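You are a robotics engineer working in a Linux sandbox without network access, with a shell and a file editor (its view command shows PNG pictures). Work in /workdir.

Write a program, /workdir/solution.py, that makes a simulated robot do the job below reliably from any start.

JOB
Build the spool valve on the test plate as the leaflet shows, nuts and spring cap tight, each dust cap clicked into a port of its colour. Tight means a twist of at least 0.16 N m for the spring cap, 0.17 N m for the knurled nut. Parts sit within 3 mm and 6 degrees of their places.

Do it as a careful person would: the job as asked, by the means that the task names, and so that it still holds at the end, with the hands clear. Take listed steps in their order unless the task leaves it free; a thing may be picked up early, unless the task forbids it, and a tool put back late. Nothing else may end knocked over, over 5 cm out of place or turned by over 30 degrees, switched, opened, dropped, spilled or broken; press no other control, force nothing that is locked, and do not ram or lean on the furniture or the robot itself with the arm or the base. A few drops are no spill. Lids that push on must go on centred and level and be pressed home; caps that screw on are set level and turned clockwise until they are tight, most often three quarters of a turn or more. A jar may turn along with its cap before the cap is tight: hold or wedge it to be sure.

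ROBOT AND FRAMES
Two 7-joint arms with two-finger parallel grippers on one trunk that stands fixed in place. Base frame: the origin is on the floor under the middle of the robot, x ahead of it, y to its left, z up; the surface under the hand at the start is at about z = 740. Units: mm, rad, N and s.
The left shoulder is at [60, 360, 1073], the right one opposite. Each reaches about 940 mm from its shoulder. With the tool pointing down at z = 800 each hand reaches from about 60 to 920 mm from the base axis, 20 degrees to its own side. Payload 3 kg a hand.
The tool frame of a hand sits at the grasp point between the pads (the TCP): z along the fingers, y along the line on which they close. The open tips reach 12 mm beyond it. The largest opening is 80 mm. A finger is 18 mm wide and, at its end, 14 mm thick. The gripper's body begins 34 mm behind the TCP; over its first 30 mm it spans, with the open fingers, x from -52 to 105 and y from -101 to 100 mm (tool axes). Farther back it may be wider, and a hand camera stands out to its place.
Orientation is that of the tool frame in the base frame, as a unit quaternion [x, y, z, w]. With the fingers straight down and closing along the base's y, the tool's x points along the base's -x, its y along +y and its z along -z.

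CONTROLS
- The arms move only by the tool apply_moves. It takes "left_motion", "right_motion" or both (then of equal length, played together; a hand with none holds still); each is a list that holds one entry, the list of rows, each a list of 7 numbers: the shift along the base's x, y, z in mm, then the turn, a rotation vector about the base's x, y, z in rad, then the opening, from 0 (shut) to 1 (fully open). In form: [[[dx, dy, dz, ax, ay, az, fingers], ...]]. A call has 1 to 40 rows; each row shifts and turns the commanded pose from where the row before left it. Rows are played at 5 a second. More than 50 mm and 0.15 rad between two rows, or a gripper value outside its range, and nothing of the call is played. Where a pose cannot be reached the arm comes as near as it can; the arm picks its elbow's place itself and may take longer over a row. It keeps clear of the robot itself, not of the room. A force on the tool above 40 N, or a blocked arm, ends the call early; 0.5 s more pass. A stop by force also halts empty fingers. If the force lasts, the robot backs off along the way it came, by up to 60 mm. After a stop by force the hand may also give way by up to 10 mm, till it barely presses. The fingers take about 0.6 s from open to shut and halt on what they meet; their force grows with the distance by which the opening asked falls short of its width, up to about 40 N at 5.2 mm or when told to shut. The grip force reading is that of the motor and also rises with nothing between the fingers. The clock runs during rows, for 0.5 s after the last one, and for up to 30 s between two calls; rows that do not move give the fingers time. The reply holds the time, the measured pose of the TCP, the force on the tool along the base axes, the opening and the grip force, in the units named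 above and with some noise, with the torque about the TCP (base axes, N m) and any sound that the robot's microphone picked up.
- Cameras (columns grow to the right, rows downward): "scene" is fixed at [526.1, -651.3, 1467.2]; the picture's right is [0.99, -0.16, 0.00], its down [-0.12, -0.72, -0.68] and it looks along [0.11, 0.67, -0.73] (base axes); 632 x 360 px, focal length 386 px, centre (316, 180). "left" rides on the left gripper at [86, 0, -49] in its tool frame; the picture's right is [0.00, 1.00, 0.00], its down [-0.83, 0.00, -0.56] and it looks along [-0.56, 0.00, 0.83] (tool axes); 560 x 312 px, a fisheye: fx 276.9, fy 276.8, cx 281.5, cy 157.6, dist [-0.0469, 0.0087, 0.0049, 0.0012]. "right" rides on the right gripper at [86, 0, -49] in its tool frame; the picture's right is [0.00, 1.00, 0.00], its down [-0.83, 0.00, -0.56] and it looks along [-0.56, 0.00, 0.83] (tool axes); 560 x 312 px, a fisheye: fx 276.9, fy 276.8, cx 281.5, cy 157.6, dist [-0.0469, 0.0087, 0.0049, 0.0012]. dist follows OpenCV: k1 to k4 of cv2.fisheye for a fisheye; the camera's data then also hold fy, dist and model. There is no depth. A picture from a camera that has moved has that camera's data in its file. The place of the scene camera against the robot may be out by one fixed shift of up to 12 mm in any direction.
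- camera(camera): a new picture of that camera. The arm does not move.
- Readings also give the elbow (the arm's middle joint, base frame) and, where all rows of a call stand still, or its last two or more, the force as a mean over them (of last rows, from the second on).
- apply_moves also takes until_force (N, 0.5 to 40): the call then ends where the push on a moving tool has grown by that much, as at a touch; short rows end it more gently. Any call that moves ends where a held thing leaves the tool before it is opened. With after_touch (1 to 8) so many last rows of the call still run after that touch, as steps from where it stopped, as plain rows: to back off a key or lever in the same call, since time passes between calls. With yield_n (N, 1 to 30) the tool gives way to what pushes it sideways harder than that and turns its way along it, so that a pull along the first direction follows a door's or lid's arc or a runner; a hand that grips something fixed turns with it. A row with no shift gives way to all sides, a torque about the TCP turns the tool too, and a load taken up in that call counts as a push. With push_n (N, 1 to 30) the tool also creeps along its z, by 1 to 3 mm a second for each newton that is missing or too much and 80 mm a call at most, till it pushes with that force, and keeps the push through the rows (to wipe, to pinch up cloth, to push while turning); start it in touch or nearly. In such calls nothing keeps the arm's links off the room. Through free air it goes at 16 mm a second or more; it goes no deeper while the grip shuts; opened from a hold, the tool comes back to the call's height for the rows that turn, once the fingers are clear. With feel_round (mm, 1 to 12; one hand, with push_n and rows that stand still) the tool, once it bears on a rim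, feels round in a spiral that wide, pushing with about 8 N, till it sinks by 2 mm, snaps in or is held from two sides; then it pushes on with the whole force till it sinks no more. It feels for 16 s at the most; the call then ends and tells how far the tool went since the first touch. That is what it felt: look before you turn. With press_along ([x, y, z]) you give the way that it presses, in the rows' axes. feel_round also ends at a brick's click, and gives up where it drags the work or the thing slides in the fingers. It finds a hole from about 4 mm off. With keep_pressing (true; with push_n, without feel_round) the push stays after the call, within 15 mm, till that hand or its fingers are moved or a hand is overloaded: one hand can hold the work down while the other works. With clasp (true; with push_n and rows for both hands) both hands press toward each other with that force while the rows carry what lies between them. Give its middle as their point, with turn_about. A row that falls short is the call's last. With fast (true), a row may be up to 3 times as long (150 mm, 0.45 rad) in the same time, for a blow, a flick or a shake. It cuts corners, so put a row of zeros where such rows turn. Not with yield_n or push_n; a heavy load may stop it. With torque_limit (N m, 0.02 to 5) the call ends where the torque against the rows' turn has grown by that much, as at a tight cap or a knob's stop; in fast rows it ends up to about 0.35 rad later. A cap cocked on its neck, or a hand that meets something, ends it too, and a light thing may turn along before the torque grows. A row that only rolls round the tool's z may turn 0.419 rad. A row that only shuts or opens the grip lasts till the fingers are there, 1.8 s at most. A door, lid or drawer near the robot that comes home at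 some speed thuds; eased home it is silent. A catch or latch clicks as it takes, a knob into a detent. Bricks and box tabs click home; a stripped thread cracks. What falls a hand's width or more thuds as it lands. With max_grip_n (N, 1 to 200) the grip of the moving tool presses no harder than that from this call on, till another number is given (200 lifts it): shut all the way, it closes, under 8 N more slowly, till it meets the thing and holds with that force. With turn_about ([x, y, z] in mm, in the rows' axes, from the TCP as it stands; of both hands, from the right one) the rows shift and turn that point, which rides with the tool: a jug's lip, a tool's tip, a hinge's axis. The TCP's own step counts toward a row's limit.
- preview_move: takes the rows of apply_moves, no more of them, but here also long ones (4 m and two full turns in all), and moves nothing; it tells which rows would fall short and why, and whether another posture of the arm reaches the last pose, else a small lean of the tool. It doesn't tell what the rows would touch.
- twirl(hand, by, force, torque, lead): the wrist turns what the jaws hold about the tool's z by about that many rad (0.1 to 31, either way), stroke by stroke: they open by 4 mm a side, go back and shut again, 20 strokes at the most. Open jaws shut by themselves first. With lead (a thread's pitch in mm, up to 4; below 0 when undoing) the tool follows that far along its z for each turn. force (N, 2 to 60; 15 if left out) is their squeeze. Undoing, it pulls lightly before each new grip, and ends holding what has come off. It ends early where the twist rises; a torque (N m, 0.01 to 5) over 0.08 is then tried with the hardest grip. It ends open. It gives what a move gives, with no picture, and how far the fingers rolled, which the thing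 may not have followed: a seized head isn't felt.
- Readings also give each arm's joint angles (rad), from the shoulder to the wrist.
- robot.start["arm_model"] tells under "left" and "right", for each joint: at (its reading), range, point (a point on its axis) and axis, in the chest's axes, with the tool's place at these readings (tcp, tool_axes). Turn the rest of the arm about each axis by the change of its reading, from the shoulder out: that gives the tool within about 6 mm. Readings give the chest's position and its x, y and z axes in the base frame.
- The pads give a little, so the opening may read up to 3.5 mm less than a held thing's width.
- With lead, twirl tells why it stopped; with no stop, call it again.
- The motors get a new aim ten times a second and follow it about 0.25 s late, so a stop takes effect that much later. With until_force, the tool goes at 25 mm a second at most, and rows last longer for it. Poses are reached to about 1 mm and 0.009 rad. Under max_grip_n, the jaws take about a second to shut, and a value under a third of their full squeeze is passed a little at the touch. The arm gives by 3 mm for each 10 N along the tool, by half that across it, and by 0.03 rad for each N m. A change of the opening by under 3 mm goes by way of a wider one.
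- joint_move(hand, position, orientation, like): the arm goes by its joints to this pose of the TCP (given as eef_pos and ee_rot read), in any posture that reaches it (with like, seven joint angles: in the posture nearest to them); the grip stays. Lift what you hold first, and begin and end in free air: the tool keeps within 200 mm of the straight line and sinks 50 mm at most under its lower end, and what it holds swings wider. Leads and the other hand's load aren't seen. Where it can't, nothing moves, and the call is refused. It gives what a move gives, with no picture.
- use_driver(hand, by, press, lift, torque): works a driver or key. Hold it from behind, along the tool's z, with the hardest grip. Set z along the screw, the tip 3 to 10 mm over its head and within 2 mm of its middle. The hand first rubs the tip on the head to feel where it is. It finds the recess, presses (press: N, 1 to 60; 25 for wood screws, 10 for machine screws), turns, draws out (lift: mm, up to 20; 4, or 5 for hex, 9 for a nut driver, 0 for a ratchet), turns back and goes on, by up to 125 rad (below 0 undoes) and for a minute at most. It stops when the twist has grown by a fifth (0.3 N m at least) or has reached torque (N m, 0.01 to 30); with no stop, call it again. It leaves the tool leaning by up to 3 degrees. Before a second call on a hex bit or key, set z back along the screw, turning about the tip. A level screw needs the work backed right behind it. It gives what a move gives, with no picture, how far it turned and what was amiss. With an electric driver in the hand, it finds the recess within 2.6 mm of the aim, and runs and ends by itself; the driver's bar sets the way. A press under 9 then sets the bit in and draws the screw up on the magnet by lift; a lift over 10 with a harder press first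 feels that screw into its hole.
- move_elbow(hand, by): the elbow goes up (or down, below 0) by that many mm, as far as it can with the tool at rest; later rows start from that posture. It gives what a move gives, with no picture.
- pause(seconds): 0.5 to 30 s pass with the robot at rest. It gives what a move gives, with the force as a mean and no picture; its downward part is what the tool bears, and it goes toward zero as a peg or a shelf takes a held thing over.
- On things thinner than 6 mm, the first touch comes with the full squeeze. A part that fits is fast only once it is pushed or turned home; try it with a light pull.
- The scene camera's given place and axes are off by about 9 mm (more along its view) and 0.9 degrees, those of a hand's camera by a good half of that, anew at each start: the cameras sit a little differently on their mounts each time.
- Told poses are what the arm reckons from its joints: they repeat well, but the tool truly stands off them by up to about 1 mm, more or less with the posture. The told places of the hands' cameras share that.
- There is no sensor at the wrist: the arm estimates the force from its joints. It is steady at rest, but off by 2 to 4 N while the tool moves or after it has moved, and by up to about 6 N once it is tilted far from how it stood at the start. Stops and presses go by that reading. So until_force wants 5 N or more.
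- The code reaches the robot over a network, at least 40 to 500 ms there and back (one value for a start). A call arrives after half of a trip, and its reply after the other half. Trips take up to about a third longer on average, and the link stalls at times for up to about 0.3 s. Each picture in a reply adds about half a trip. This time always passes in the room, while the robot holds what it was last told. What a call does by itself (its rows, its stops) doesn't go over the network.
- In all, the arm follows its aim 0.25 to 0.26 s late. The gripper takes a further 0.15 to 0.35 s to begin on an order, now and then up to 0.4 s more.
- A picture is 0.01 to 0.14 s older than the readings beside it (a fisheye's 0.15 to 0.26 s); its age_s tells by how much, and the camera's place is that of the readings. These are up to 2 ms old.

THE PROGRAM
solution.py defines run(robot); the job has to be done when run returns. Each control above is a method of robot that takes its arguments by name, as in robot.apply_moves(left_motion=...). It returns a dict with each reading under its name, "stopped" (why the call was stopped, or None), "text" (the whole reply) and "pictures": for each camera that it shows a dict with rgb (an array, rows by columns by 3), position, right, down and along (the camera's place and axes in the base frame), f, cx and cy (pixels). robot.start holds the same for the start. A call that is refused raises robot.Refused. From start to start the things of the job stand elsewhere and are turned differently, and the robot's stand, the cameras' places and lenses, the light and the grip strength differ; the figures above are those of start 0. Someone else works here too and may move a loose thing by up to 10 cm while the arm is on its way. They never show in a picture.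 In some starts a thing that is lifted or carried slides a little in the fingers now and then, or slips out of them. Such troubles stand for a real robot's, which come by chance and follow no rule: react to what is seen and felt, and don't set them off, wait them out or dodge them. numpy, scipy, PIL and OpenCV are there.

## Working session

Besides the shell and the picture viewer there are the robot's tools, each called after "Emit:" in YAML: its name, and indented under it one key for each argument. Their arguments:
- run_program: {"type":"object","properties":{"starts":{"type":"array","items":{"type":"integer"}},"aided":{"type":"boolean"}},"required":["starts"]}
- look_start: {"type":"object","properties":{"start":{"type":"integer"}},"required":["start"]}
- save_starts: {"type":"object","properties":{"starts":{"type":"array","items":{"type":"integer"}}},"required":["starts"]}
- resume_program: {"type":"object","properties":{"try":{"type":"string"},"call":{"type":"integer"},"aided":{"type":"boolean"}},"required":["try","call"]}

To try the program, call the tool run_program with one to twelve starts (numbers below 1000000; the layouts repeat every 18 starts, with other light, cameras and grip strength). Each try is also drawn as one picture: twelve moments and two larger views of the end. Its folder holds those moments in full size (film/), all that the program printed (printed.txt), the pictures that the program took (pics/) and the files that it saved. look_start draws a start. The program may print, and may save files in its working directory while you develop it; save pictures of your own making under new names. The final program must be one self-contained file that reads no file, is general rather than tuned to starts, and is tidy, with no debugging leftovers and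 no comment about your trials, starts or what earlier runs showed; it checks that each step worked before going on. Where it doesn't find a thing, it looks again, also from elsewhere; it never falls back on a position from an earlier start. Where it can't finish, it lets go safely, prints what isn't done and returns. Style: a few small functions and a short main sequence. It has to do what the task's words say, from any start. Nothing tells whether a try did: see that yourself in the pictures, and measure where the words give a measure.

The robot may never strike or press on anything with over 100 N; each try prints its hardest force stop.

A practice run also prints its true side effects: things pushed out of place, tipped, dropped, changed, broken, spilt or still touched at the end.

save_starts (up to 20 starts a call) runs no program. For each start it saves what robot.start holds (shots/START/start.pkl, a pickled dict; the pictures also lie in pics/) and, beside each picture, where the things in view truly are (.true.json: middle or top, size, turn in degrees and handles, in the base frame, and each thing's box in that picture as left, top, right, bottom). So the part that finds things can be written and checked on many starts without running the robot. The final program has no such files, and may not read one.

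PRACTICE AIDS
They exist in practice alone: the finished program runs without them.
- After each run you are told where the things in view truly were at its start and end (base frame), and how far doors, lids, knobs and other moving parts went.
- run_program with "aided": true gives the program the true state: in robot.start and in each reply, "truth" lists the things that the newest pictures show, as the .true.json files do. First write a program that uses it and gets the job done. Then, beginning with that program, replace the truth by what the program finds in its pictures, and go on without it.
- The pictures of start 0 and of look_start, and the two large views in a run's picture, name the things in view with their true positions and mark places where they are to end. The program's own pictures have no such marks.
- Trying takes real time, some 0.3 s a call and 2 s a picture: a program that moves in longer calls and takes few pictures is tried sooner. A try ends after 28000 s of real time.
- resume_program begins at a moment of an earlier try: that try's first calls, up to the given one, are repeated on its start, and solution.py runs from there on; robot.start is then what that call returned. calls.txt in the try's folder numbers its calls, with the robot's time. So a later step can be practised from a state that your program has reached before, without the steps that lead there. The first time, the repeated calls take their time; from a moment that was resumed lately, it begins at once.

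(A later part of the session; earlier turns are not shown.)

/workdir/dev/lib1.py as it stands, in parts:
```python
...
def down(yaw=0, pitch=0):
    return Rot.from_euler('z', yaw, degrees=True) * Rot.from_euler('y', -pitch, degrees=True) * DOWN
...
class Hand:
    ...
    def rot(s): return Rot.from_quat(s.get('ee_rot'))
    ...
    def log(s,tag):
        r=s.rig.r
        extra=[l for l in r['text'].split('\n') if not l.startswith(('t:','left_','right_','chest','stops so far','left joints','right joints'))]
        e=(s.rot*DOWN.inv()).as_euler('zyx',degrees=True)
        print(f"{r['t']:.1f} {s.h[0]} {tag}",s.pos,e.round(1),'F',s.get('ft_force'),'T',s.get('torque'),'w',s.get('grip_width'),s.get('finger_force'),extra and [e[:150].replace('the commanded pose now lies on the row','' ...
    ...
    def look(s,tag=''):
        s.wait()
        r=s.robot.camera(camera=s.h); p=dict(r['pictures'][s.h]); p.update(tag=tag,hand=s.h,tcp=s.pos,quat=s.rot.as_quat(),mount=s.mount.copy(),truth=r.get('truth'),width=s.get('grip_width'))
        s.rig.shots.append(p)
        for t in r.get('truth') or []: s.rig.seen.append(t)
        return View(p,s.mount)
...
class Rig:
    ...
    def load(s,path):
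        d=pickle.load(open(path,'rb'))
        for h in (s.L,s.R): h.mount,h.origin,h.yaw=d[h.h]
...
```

```bash
cd /workdir; for i in 1 2 3 4 5 6 7 8 9; do echo "--- e$i"; cat dev/e$i.py; done; ls shots/0 shots/0/pics; python3 -c "
import json,glob
for t in json.load(open(glob.glob('shots/0/pics/*scene.true.json')[0])): print(t)
" | head -40
```

```text
--- e1
def run(robot):
    g = Rig(robot)
    print(robot.start.keys())
    print(robot.start.get('truth'))
    g.go('right', [450, -350, 1080], down())
    yaw = 10
    Rz = Rot.from_euler('z', yaw, degrees=True)
    c = np.array([934, 65, 873.])
    n = Rz.apply([-0.81, 0, 0.59]); u = Rz.apply([0.59, 0, 0.81]); l = Rz.apply([0, 1, 0])
    R = down(yaw, 20)
    g.cam_to('left', c + n * 300, R)
    r = robot.camera(camera='left')
    print(r['text'])
    for b in (75, -5, -85):
        for a in (150, 50, -50, -150):
            g.cam_to('left', c + n * 135 + u * b + l * a, R)
            r = robot.camera(camera='left')
    print(g.r['text'])
--- e2
import pickle
def run(robot):
    g = Rig(robot)
    shots = []
    def snap(h, tag):
        robot.pause(seconds=0.5)
        r = robot.camera(camera=h)
        p = dict(r['pictures'][h]); p['tag'] = tag; p['tcp'] = g.pos(h); p['quat'] = g.rot(h).as_quat(); p['hand'] = h
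        shots.append(p)
    def view(h, tgt, yaw, pitch, dist, tag):
        R = down(yaw, pitch)
        along = R.apply([-0.5627, 0, 0.8266])
        cpos = np.array(tgt) - along * dist
        tcp = cpos - R.apply([86, 0, -49])
        hi = 930
        if np.linalg.norm(tcp[:2] - g.pos(h)[:2]) > 30:
            g.go(h, [*g.pos(h)[:2], max(hi, g.pos(h)[2])], g.rot(h))
            g.go(h, [*tcp[:2], max(hi, tcp[2])], R)
        g.go(h, tcp, R)
        snap(h, tag)
    g.go('left', [450, 400, 1080], down())
    yaw = 10
    Rz = Rot.from_euler('z', yaw, degrees=True)
    c = np.array([934, 65, 873.])
    n = Rz.apply([-0.81, 0, 0.59]); u = Rz.apply([0.59, 0, 0.81]); l = Rz.apply([0, 1, 0])
    R = down(yaw + 10, 40)
    for b, a in ((60, -160), (60, -80), (-10, -160), (-10, -80)):
        g.cam_to('right', c + n * 150 + u * b + l * a, R)
        snap('right', 'leaflet')
    g.go('right', [600, -200, 1000], down())
    view('right', [461, -223, 748], 0, 0, 110, 'nut')
    view('right', [461, -223, 748], 0, -30, 130, 'nut')
    view('right', [461, -223, 748], 30, 25, 130, 'nut')
    view('right', [463, -40, 753], 30, 25, 120, 'spring')
    view('right', [463, -40, 753], 0, 0, 110, 'spring')
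    view('right', [463, -40, 753], 0, -30, 130, 'spring')
    view('right', [686, -380, 751], 0, 25, 130, 'red')
    view('right', [686, -380, 751], 0, 0, 115, 'red')
    view('right', [717, -289, 780], 0, 0, 150, 'cap')
    view('right', [717, -289, 780], 60, 20, 180, 'cap')
    view('right', [765, 2, 750], 45, 0, 130, 'seat')
    view('right', [765, 2, 750], 45, -30, 130, 'seat')
    for y in (-40, 0, 40, 80):
        view('right', [610, -30, 765], y, 0, 190, 'plate')
    view('right', [610, -30, 765], 0, -30, 170, 'plate')
    view('right', [570, -30, 765], 0, 20, 150, 'plate')
    view('right', [640, -30, 765], 0, 20, 150, 'plate')
    view('right', [640, -80, 765], 80, 20, 150, 'plate')
    g.go('right', [450, -350, 1080], down())
    view('left', [547, 187, 800], 0, 0, 150, 'sleeve')
    view('left', [547, 187, 800], -40, 25, 150, 'sleeve')
    view('left', [635, 191, 800], -70, 25, 150, 'spool')
    view('left', [635, 191, 810], -70, 0, 140, 'spool')
    view('left', [733, 188, 790], -60, 0, 160, 'body')
    view('left', [733, 188, 790], -60, 20, 160, 'body')
    view('left', [733, 188, 790], 29, 0, 170, 'body')
    view('left', [733, 188, 810], 0, -30, 130, 'body')
    view('left', [733, 188, 790], -150, -5, 170, 'body')
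    pickle.dump(shots, open('shots.pkl', 'wb'))
--- e3
import pickle
def run(robot):
    np.set_printoptions(precision=2, suppress=True, linewidth=160)
    g = Rig(robot)
    shots = []
    def snap(h, tag):
        robot.pause(seconds=0.5)
        r = robot.camera(camera=h)
        p = dict(r['pictures'][h]); p['tag'] = tag; p['r'] = {k: v for k, v in g.r.items() if k != 'pictures'}; p['hand'] = h
        shots.append(p)
    def mv(h, rows, **kw):
        p0 = g.pos(h); R0 = g.rot(h)
        g.r = robot.apply_moves(**{h + '_motion': [rows]}, **kw)
        print(np.sum(rows, 0)[:6], '->', g.pos(h) - p0, (g.rot(h) * R0.inv()).as_rotvec() * 1000, g.pos(h), g.r[h + '_ft_force'], g.r['t'])
    g.go('left', [450, 400, 1080], down())
    g.go('right', [650, -30, 900], down())
    h = 'right'
    Z = [0, 0, 0, 0, 0, 0, 1]
    for i in range(2):
        g.r = robot.pause(seconds=1); print('pause', g.pos(h))
    for i in range(2): mv(h, [Z])
    for d in (0.3, 0.3, 0.3, 0.3, -0.3, -0.3, -0.3, -0.3, 1, -1, 3, -3):
        mv(h, [[d, 0, 0, 0, 0, 0, 1]])
    for d in (0.3, 0.3, 0.3, -0.3, -0.3, -0.3, 1, -1):
        mv(h, [[0, d, 0, 0, 0, 0, 1]])
    for d in (-10, -10, -10, 10, 10, 10):
        mv(h, [[0, 0, d / 3, 0, 0, 0, 1]] * 3)
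    for d in (0.5, 0.5, -0.5, -0.5):
        mv(h, [[0, 0, 0, 0, 0, d / 4, 1]] * 4)
    print(robot.preview_move(right_motion=[[[300, 0, 0, 0, 0, 0, 1]]]))
    print(robot.preview_move(right_motion=[[[30, 0, 0, 0, 0, 0, 1], [0, 0, 0, 0, 0, -2.5, 1]]]))
    print(robot.preview_move(right_motion=[[[30, 0, 0, 0, 0, 0, 1]]]))
    g.go('right', [560, -120, 1000], down())
    g.go('left', [560, 130, 960], down(-90, 50))
    snap('left', 'side')
    g.go('left', [560, 230, 1000], down(-90, 56))
    snap('left', 'side')
    g.go('right', [560, -120, 1000], down(90))
    snap('left', 'front')
    g.go('left', [560, 30, 960], down(-90, 56))
    snap('left', 'front')
    g.go('left', [560, 230, 1000], down(-90, 56))
    g.go('right', [560, -120, 1000], down(0))
    for w in (1, .5, .25, 0):
        mv(h, [[0, 0, 0, 0, 0, 0, w]]); print(g.r['right_grip_width'], g.r['right_finger_force'])
        snap('right', 'fingers')
    pickle.dump(shots, open('shots.pkl', 'wb'))
--- e4
def main(g):
    L,R=g.L,g.R
    park(L); R.calibrate([610,-30,765]); park(R); L.calibrate([610,-30,765])
    c=np.array([733,188,740.])
    L.view(c+[0,0,40],29,0,170,'body'); L.view(c+[0,0,40],-61,0,170,'body'); L.view(c+[0,0,40],-61,25,170,'body')
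    L.view([547,187,800],-40,25,150,'sleeve'); L.view([547,187,800],-40,0,150,'sleeve')
    L.view([635,191,800],-70,25,150,'spool'); L.view([635,191,800],-70,0,150,'spool')
    L.over(c,down(29)); L.grip(70); L.exact(c+[0,0,60],down(29),'at body'); L.look('pre')
    L.grip(0,'shut'); L.look('held'); L.go(c+[0,0,190]); L.look('lifted'); L.log('lifted')
--- e5
def main(g):
    L,R=g.L,g.R; g.load('/workdir/runs/006_start0/cal.pkl'); L.g=0
    L.held=Thing('body',[-.4,1.2,59.5],L.rot.inv()*zrot(28.7))
    hover(L,[0,0,26],0); lower(L,30); see(L,'body down')
    L.grip(70,'open'); L.go(L.pos+[0,0,80]); see(L,'body set'); park(L)
    fetch(R,'nut',[461,-223],30)
    hover(R,[0,-58,26],-90,[('body',[0,0,0])]); lower(R,20); see(R,'nut down')
    R.wait(1,'rest')
--- e6
def tr(g,name):
    r=g.robot.camera(camera='scene'); print([(t['centre'],t['yaw'],t['tilt']) for t in r['truth'] if t['name']==name and t['centre'][2]>770])
def main(g):
    L,R=g.L,g.R; g.load('/workdir/runs/006_start0/cal.pkl'); R.g=0
    R.play([[0,0,0,0,0,-.1,0]]*4,'turn',torque_limit=.3)
    R.grip(33); o=33/80
    R.exact(R.at(0,-58,27.5),down(R.yaw-90-23),'ready')
    for i in range(14):
        rows=([[0,0,0,0,0,.4,o]]*2+[[0]*7]+[[0,0,0,0,0,-.4,0]]*2+[[0]*6+[o]])*5
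        r=R.play(rows,'strokes',torque_limit=.35,max_grip_n=20); tr(g,'knurled nut')
        if r['stopped']: print(r['stopped']); break
--- e7
def tr(g,name):
    r=g.robot.camera(camera='scene'); print([(t['centre'],t['yaw'],t['tilt']) for t in r['truth'] if t['name']==name and t['centre'][2]>770])
def main(g):
    L,R=g.L,g.R; g.load('/workdir/runs/006_start0/cal.pkl'); R.g=o=33/80
    R.play([[0,0,0,0,0,.4,o]]*2,'back',max_grip_n=200)
    for i in range(3): R.play([[0,0,0,0,0,-.03,o]]*3,'free')
    for lim in (.05,.1,.15,.2):
        R.play([[0,0,0,0,0,.1,o]]*3,'back'); R.play([[0,0,0,0,0,-.03,o]]*10,'free lim %s'%lim,torque_limit=lim)
    R.exact(R.at(0,-58,27.5),down(R.yaw-90+20),'ready')
    R.play([[0,0,0,0,0,-.03,o]]*3,'free'); R.grip(0,'shut')
    for i in range(8): R.play([[0,0,0,0,0,-.01,0]]*2+[[0]*7]*2,'step')
    tr(g,'knurled nut')
    for lim in (.2,.3,.4,.6,.9):
        R.grip(33); R.exact(R.at(0,-58,27.5),down(R.yaw-90+20))
        R.play([[0,0,0,0,0,-.03,o]]*3,'free'); R.grip(0,'shut')
        r=R.play([[0,0,0,0,0,-.03,0]]*16,'lim %s'%lim,torque_limit=lim); print(r['stopped']); tr(g,'knurled nut')
    R.grip(40); R.go(R.pos+[0,0,100]); R.view(R.at(0,-58,15),30,25,130,'nut')
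--- e8
def tr(g,*names):
    r=g.robot.camera(camera='scene'); print([(t['name'],t['centre'],t['yaw'],t['tilt']) for t in r['truth'] if t['name'] in names])
def drop(h,w,tag):
    h.wait(.6,'rest'); h.grip(w,'open'); h.go(h.pos+[0,0,70]); see(h,tag)
def main(g):
    L,R=g.L,g.R; g.load('/workdir/runs/006_start0/cal.pkl'); R.g=.5
    park(R); B=[('body',[0,0,0])]
    fetch(L,'sleeve',[547,187],0); hover(L,[0,0,86],0,B); lower(L,90); drop(L,50,'sleeve in'); tr(g,'bronze sleeve')
    fetch(L,'spool',[635,191],0); hover(L,[0,0,96],0,B); lower(L,100); drop(L,50,'spool in'); tr(g,'passed spool')
    fetch(L,'seat',[765,2],-60); hover(L,[0,0,108],0,B); lower(L,25); drop(L,50,'seat on'); tr(g,'spring seat')
    fetch(L,'spring',[463,-40],-40); hover(L,[0,0,122],0,B); lower(L,25); drop(L,50,'spring on'); tr(g,'coil spring','spring seat','passed spool')
    park(L)
    fetch(R,'cap',[717,-289],0); hover(R,[0,0,140],40,B); lower(R,75); see(R,'cap down'); tr(g,'spring cap')
--- e9
def tr(g,*names):
    r=g.robot.camera(camera='scene'); print([(t['name'],t['centre'],t['yaw'],t['tilt']) for t in r['truth'] if t['name'] in names])
def plug(g,h,xy,y,yaw,tilt,name):
    t=Thing('plug',[*xy,h.origin[2]-25]); R=down(yaw,tilt)
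    h.grip(80); h.over(t.pos+[0,0,90],down(yaw),960); h.go(t.pos+[0,0,90])
    v=see(h,'plug'); t,sc=fit(t,[v],slide(2)); h.grip(40); h.go(t.pos+[0,0,60],R); h.exact(t.pos+[0,0,25],R,'at plug'); h.grip(0,'shut')
    h.held=Thing('plug',h.rot.inv().apply(t.pos-h.pos),h.rot.inv()*t.rot); h.held.pos[1]=0
    R=down(h.yaw,tilt); p=h.at(-70,y,8)-R.apply(h.held.pos)
    h.over(p+[-30,0,0],R,960); h.go(p+[-30,0,30]); h.go(p+[0,0,30]); h.exact(p,R,'hover'); see(h,'plug hover')
    lower(h,20,6); r=lower(h,12,15); print(r['text'].split('\n')[-3:]); r=lower(h,12,30); print(r['text'].split('\n')[-3:]); tr(g,name)
    h.grip(34,'open'); h.go(h.pos+[-30,0,60]); see(h,'plug in'); tr(g,name)
def main(g):
    L,R=g.L,g.R; g.load('/workdir/runs/006_start0/cal.pkl'); R.g=0
    for i in range(3):
        g.r=g.robot.twirl(hand='right',by=12,force=15,lead=1.5,torque=.3); R.log('twirl'); tr(g,'spring cap')
        if 'tight' in g.r['text'] or 'twist' in g.r['text']: break
    R.grip(56); R.go(R.pos,down(60)); R.play([[0,0,0,0,0,-.03,R.g]]*3); R.grip(0)
    for lim in (.4,.6): R.play([[0,0,0,0,0,-.03,0]]*16,'lim %s'%lim,torque_limit=lim); tr(g,'spring cap')
    R.grip(70); R.go(R.pos+[0,0,60]); see(R,'cap on')
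    plug(g,R,[686,-380],75,0,15,'red dust cap')
    plug(g,R,[728,-226],25,50,15,'yellow dust cap')
shots/0:
pics
start.pkl

shots/0/pics:
000_left.json
000_left.png
000_left.true.json
000_right.json
000_right.png
000_right.true.json
000_scene.json
000_scene.png
000_scene.true.json
time_s
things
```

View /workdir/start0/pics/000_scene.png

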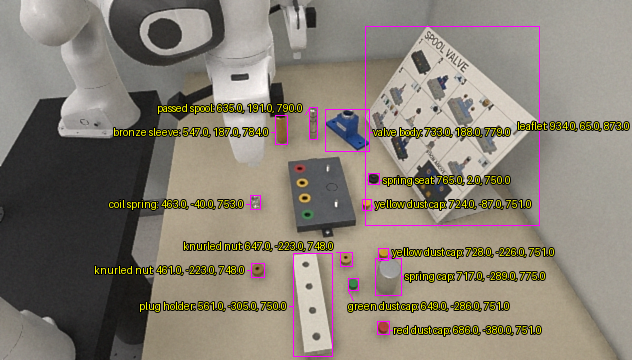

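```bash
cd /workdir; python3 -c "
import json,glob
print(json.load(open('shots/0/pics/000_scene.true.json'))['things'][0])
for s in range(18):
    T={}
    for f in glob.glob(f'shots/{s}/pics/*.true.json'):
        for t in json.load(open(f))['things']:
            T[(t['name'],tuple(t['centre']))]=t
    print(s,len(T),'; '.join(f\"{k[0].split()[0][:3]+k[0].split()[-1][:3]} {k[1][0]:.0f},{k[1][1]:.0f}\" for k in sorted(T)))
"; cat runs/012_start0/calls.txt | tail -30; ls runs/012_start0
```

```text
{'name': 'valve body', 'centre': [733.0, 188.0, 779.0], 'size': [144.0, 44.0, 78.0], 'yaw': 119.0, 'tilt': 0, 'foot_top_z': [740.0, 818.0], 'box': [325, 109, 369, 151]}
0 14 brosle 547,187; coispr 463,-40; grecap 649,-286; knunut 461,-223; knunut 647,-223; lealea 934,65; passpo 635,191; pluhol 561,-305; redcap 686,-380; sprcap 717,-289; sprsea 765,2; valbod 733,188; yelcap 724,-87; yelcap 728,-226
1 14 brosle 681,172; coispr 557,359; grecap 590,-127; knunut 387,-133; knunut 752,-22; lealea 919,-51; passpo 487,309; pluhol 561,-255; redcap 631,-336; sprcap 703,-149; sprsea 773,137; valbod 741,303; yelcap 462,113; yelcap 733,-297
2 13 brosle 770,35; coispr 654,320; grecap 508,-247; knunut 401,-95; knunut 414,-300; passpo 445,274; pluhol 561,-305; redcap 643,-391; sprcap 721,-195; sprsea 538,-131; valbod 685,189; yelcap 483,-82; yelcap 666,-147
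3 13 brosle 770,164; coispr 734,311; grecap 709,9; knunut 428,-175; knunut 632,-300; passpo 484,228; pluhol 561,-255; redcap 755,-219; sprcap 766,-351; sprsea 780,-1; valbod 591,190; yelcap 490,-345; yelcap 707,-65
4 13 brosle 654,164; coispr 567,21; grecap 823,-284; knunut 514,-335; knunut 577,-90; passpo 725,168; pluhol 611,-305; redcap 760,-123; sprcap 805,-389; sprsea 812,257; valbod 822,-30; yelcap 587,80; yelcap 674,-274
5 13 brosle 765,59; coispr 848,58; grecap 658,-446; knunut 502,-314; knunut 860,-151; passpo 653,240; pluhol 611,-305; redcap 799,-290; sprcap 811,-9; sprsea 772,120; valbod 475,217; yelcap 530,-402; yelcap 740,-193
6 13 brosle 652,115; coispr 495,-23; grecap 613,-146; knunut 498,-324; knunut 836,-207; passpo 651,337; pluhol 611,-305; redcap 825,-133; sprcap 772,-150; sprsea 584,172; valbod 737,297; yelcap 744,-243; yelcap 834,-13
7 13 brosle 660,98; coispr 478,-40; grecap 797,-269; knunut 774,-334; knunut 805,-55; passpo 627,176; pluhol 611,-355; redcap 785,-392; sprcap 707,-271; sprsea 532,-150; valbod 715,339; yelcap 704,-477; yelcap 752,-125
8 13 brosle 552,366; coispr 578,256; grecap 700,-70; knunut 500,-164; knunut 759,-154; passpo 629,409; pluhol 611,-105; redcap 640,-225; sprcap 806,139; sprsea 548,112; valbod 815,353; yelcap 545,-186; yelcap 837,-28
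9 13 brosle 693,350; coispr 581,228; grecap 732,60; knunut 495,-331; knunut 742,0; passpo 492,282; pluhol 561,-255; redcap 465,-237; sprcap 356,-233; sprsea 708,-144; valbod 577,411; yelcap 537,135; yelcap 637,-362
10 13 brosle 616,326; coispr 801,343; grecap 557,25; knunut 424,-191; knunut 475,-114; passpo 552,266; pluhol 611,-255; redcap 741,-195; sprcap 761,126; sprsea 599,175; valbod 797,244; yelcap 719,-158; yelcap 755,-132
11 13 brosle 566,422; coispr 616,298; grecap 729,-181; knunut 472,29; knunut 726,-135; passpo 529,271; pluhol 561,-305; redcap 519,-170; sprcap 389,-311; sprsea 734,-68; valbod 594,146; yelcap 494,-108; yelcap 626,-359
12 13 brosle 794,6; coispr 425,192; grecap 824,-148; knunut 570,-91; knunut 800,-44; passpo 633,294; pluhol 611,-355; redcap 659,-414; sprcap 751,-283; sprsea 519,-193; valbod 735,199; yelcap 564,-473; yelcap 669,-195
13 13 brosle 723,96; coispr 675,216; grecap 805,-167; knunut 571,-176; knunut 844,-112; passpo 759,242; pluhol 714,-359; redcap 592,-459; sprcap 864,-237; sprsea 870,271; valbod 629,11; yelcap 561,-259; yelcap 766,-233
14 13 brosle 747,33; coispr 414,25; grecap 545,-223; knunut 484,-382; knunut 528,-169; passpo 562,153; pluhol 580,-328; redcap 672,-332; sprcap 694,-247; sprsea 630,179; valbod 734,106; yelcap 569,-410; yelcap 760,-135
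15 13 brosle 560,143; coispr 642,71; grecap 640,-40; knunut 598,-337; knunut 662,-215; passpo 691,135; pluhol 715,-378; redcap 685,-262; sprcap 855,-279; sprsea 824,175; valbod 854,-3; yelcap 576,-282; yelcap 845,-156
16 13 brosle 562,201; coispr 540,84; grecap 618,-460; knunut 553,-205; knunut 577,-31; passpo 722,244; pluhol 611,-305; redcap 676,-189; sprcap 455,-350; sprsea 695,190; valbod 652,368; yelcap 834,-271; yelcap 834,-200
17 13 brosle 436,-66; coispr 580,214; grecap 656,-403; knunut 380,-126; knunut 530,-227; passpo 674,275; pluhol 561,-355; redcap 775,-287; sprcap 500,-120; sprsea 493,0; valbod 687,178; yelcap 703,-127; yelcap 715,-219
442 682.8 s apply_moves
443 684.0 s pause
444 684.0 s camera
445 684.1 s camera
446 685.5 s apply_moves
447 686.8 s apply_moves
448 689.7 s apply_moves
449 691.6 s apply_moves
450 692.7 s pause
451 692.7 s camera
452 694.2 s apply_moves
453 695.9 s apply_moves
454 697.8 s apply_moves
455 698.9 s apply_moves
456 700.5 s apply_moves
457 702.5 s apply_moves
458 703.6 s apply_moves
459 704.5 s apply_moves
460 705.5 s apply_moves
461 706.5 s pause
462 706.6 s camera
463 708.4 s apply_moves
464 709.6 s apply_moves
465 710.8 s apply_moves
466 710.9 s camera
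467 712.3 s apply_moves
468 713.4 s apply_moves
469 714.5 s pause
470 714.5 s camera
471 714.6 s camera
cal.pkl
calls.txt
film
film.png
pics
printed.txt
shots.pkl
solution.py
```

```bash
cd /workdir; python3 -c "
import pickle,numpy as np
np.set_printoptions(precision=1,suppress=True)
s=pickle.load(open('shots/0/start.pkl','rb'))
print(s.keys())
print(s['arm_model']['right'])
for i in range(18):
    s=pickle.load(open(f'shots/{i}/start.pkl','rb'))
    print(i,s['left_eef_pos'],s['left_ee_rot'],s['right_eef_pos'],s['right_ee_rot'],[ (k,v) for k,v in s.items() if 'chest' in k and 'pos' in k])
"
cat > dev/s1.py <<'EOF'
def both(g,goals):
    plan={}
    for h,(p,R) in goals.items(): plan[h]=(np.array(p)-h.pos,(R*h.rot.inv()).as_rotvec())
    n=int(max(max(np.linalg.norm(d)/45,np.linalg.norm(w)/.14) for d,w in plan.values()))+1
    g.r=g.robot.apply_moves(**{h.h+'_motion':[[[float(x) for x in [*(d/n),*(w/n),1]]]*n] for h,(d,w) in plan.items()})
def main(g):
    L,R=g.L,g.R
    def pose(x,y,z,yaw,pitch):
        Q=down(yaw,pitch); return np.array([x,y,z])-Q.apply([86,0,-49]),Q
    for (l,r) in [((380,330,1060,0,-10),(380,-110,1060,0,-10)),((590,330,1040,0,-10),(590,-110,1040,0,-10)),((590,110,1040,0,-10),(590,-350,1040,0,-10)),((380,110,1060,0,-10),(380,-350,1060,0,-10)),
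                  ((520,480,1030,-60,0),(520,-500,1030,60,0)),((720,380,1030,-80,-5),(720,-420,1030,80,-5))]:
        both(g,{L:pose(*l),R:pose(*r)}); L.log('l'); R.log('r')
        L.look('survey'); R.look('survey')
    pickle.dump(g.seen,open('truth.pkl','wb'))
EOF
cat dev/cam.py dev/lib1.py dev/s1.py > solution.py
```

```text
dict_keys(['stopped', 'text', 't', 'left_eef_pos', 'left_ee_rot', 'left_ft_force', 'left_torque', 'left_grip_width', 'left_finger_force', 'left_joint angles', 'left_elbow', 'right_eef_pos', 'right_ee_rot', 'right_ft_force', 'right_torque', 'right_grip_width', 'right_finger_force', 'right_joint angles', 'right_elbow', 'chest position', 'chest axes', 'pictures', 'arm_model'])
{'at': [0.22759, -0.25918, 0.15516, 2.34049, 0.04573, 1.05767, 0.35465], 'range': [[-2.86234, 2.86234], [-1.72788, 1.72788], [-2.86234, 2.86234], [0.10472, 3.03687], [-2.86234, 2.86234], [-0.57596, 3.12414], [-3.64774, 2.07694]], 'point': [[60.0, -360.0, 0.0], [60.0, -360.0, 0.0], [-18.9, -378.3, 305.5], [55.0, -348.1, 326.3], [405.3, -214.1, 209.6], [405.3, -214.1, 209.6], [487.8, -183.4, 102.6]], 'axis': [[0.0, 0.0, 1.0], [-0.2257, 0.9742, 0.0], [-0.2496, -0.0578, 0.9666], [-0.3685, 0.9288, -0.0396], [0.8168, 0.3031, -0.4909], [-0.3478, 0.9376, 0.0002], [0.0, 0.0003, -1.0]], 'slides': [False, False, False, False, False, False, False], 'tcp': [487.8, -183.4, 2.6], 'tool_axes': [[-1.0, -0.0005, 0.0], [-0.0005, 1.0, 0.0003], [0.0, 0.0003, -1.0]]}
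0 [599.4, 259.2, 992.8] [-0.001, 1.0, 0.0, 0.0] [487.9, -183.1, 1075.6] [-0.001, 1.0, 0.0, 0.0] [('chest position', [-0.1, 0.1, 1073.1])]
1 [603.9, 349.6, 1008.5] [0.0, 1.0, 0.0, 0.0] [640.1, -107.6, 1047.3] [0.001, 1.0, 0.0, 0.0] [('chest position', [-0.0, -0.0, 1073.0])]
2 [562.0, 158.1, 1088.6] [0.001, 1.0, 0.0, 0.0] [630.7, -297.7, 1090.5] [0.0, 1.0, 0.0, 0.0] [('chest position', [0.0, 0.0, 1073.0])]
3 [544.2, 235.6, 1037.1] [-0.001, 1.0, 0.0, 0.0] [473.5, -285.8, 1018.8] [0.0, 1.0, 0.0, 0.0] [('chest position', [0.1, -0.2, 1073.1])]
4 [580.6, 243.5, 992.8] [-0.001, 1.0, 0.0, 0.0] [586.1, -202.3, 1092.0] [0.0, 1.0, 0.0, 0.001] [('chest position', [-0.0, 0.1, 1073.0])]
5 [530.8, 191.9, 1053.5] [0.001, 1.0, 0.001, 0.0] [610.5, -290.0, 1090.9] [-0.001, 1.0, 0.0, 0.001] [('chest position', [-0.1, 0.1, 1073.1])]
6 [554.4, 295.3, 1042.3] [0.001, 1.0, 0.0, 0.0] [602.6, -174.6, 1075.1] [0.0, 1.0, 0.0, 0.0] [('chest position', [-0.1, 0.1, 1073.0])]
7 [590.5, 183.9, 1076.9] [-0.001, 1.0, 0.0, 0.0] [427.6, -289.7, 1080.5] [0.0, 1.0, 0.0, 0.0] [('chest position', [-0.1, 0.0, 1072.9])]
8 [478.6, 220.9, 998.6] [0.0, 1.0, 0.001, 0.0] [679.7, -124.7, 1043.1] [0.0, 1.0, 0.0, 0.0] [('chest position', [-0.0, 0.1, 1072.9])]
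9 [474.0, 309.2, 996.5] [0.0, 1.0, 0.0, 0.0] [647.8, -165.8, 1075.4] [0.0, 1.0, 0.0, 0.0] [('chest position', [-0.1, -0.0, 1073.0])]
10 [514.5, 228.5, 1054.7] [0.0, 1.0, 0.0, 0.0] [565.6, -281.6, 1039.5] [0.0, 1.0, 0.0, 0.0] [('chest position', [0.1, -0.1, 1073.0])]
11 [568.0, 212.7, 1069.7] [-0.001, 1.0, 0.0, 0.0] [490.9, -175.1, 1073.4] [-0.001, 1.0, 0.0, 0.0] [('chest position', [-0.0, 0.0, 1072.9])]
12 [605.9, 128.3, 1061.9] [-0.001, 1.0, 0.0, 0.0] [440.1, -305.8, 1016.8] [-0.001, 1.0, 0.0, -0.001] [('chest position', [-0.2, -0.1, 1072.9])]
13 [518.4, 203.3, 1031.1] [0.001, 1.0, 0.0, 0.001] [547.4, -269.6, 1063.1] [0.0, 1.0, 0.0, 0.001] [('chest position', [-0.1, -0.0, 1073.1])]
14 [536.3, 193.4, 1020.5] [0.0, 1.0, 0.0, 0.0] [500.2, -337.9, 1072.9] [0.0, 1.0, 0.0, 0.0] [('chest position', [0.0, -0.0, 1073.0])]
15 [508.7, 185.5, 1060.8] [0.0, 1.0, 0.0, 0.0] [594.8, -323.5, 998.4] [0.0, 1.0, 0.0, 0.0] [('chest position', [-0.0, 0.1, 1073.0])]
16 [607.7, 328.0, 1065.1] [0.0, 1.0, 0.0, 0.0] [491.6, -242.7, 1092.2] [0.0, 1.0, 0.0, 0.0] [('chest position', [0.1, -0.1, 1073.0])]
17 [567.4, 214.3, 1045.3] [0.0, 1.0, 0.0, 0.0] [567.8, -299.9, 1058.0] [0.0, 1.0, 0.0, 0.0] [('chest position', [0.0, -0.3, 1073.0])]
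```

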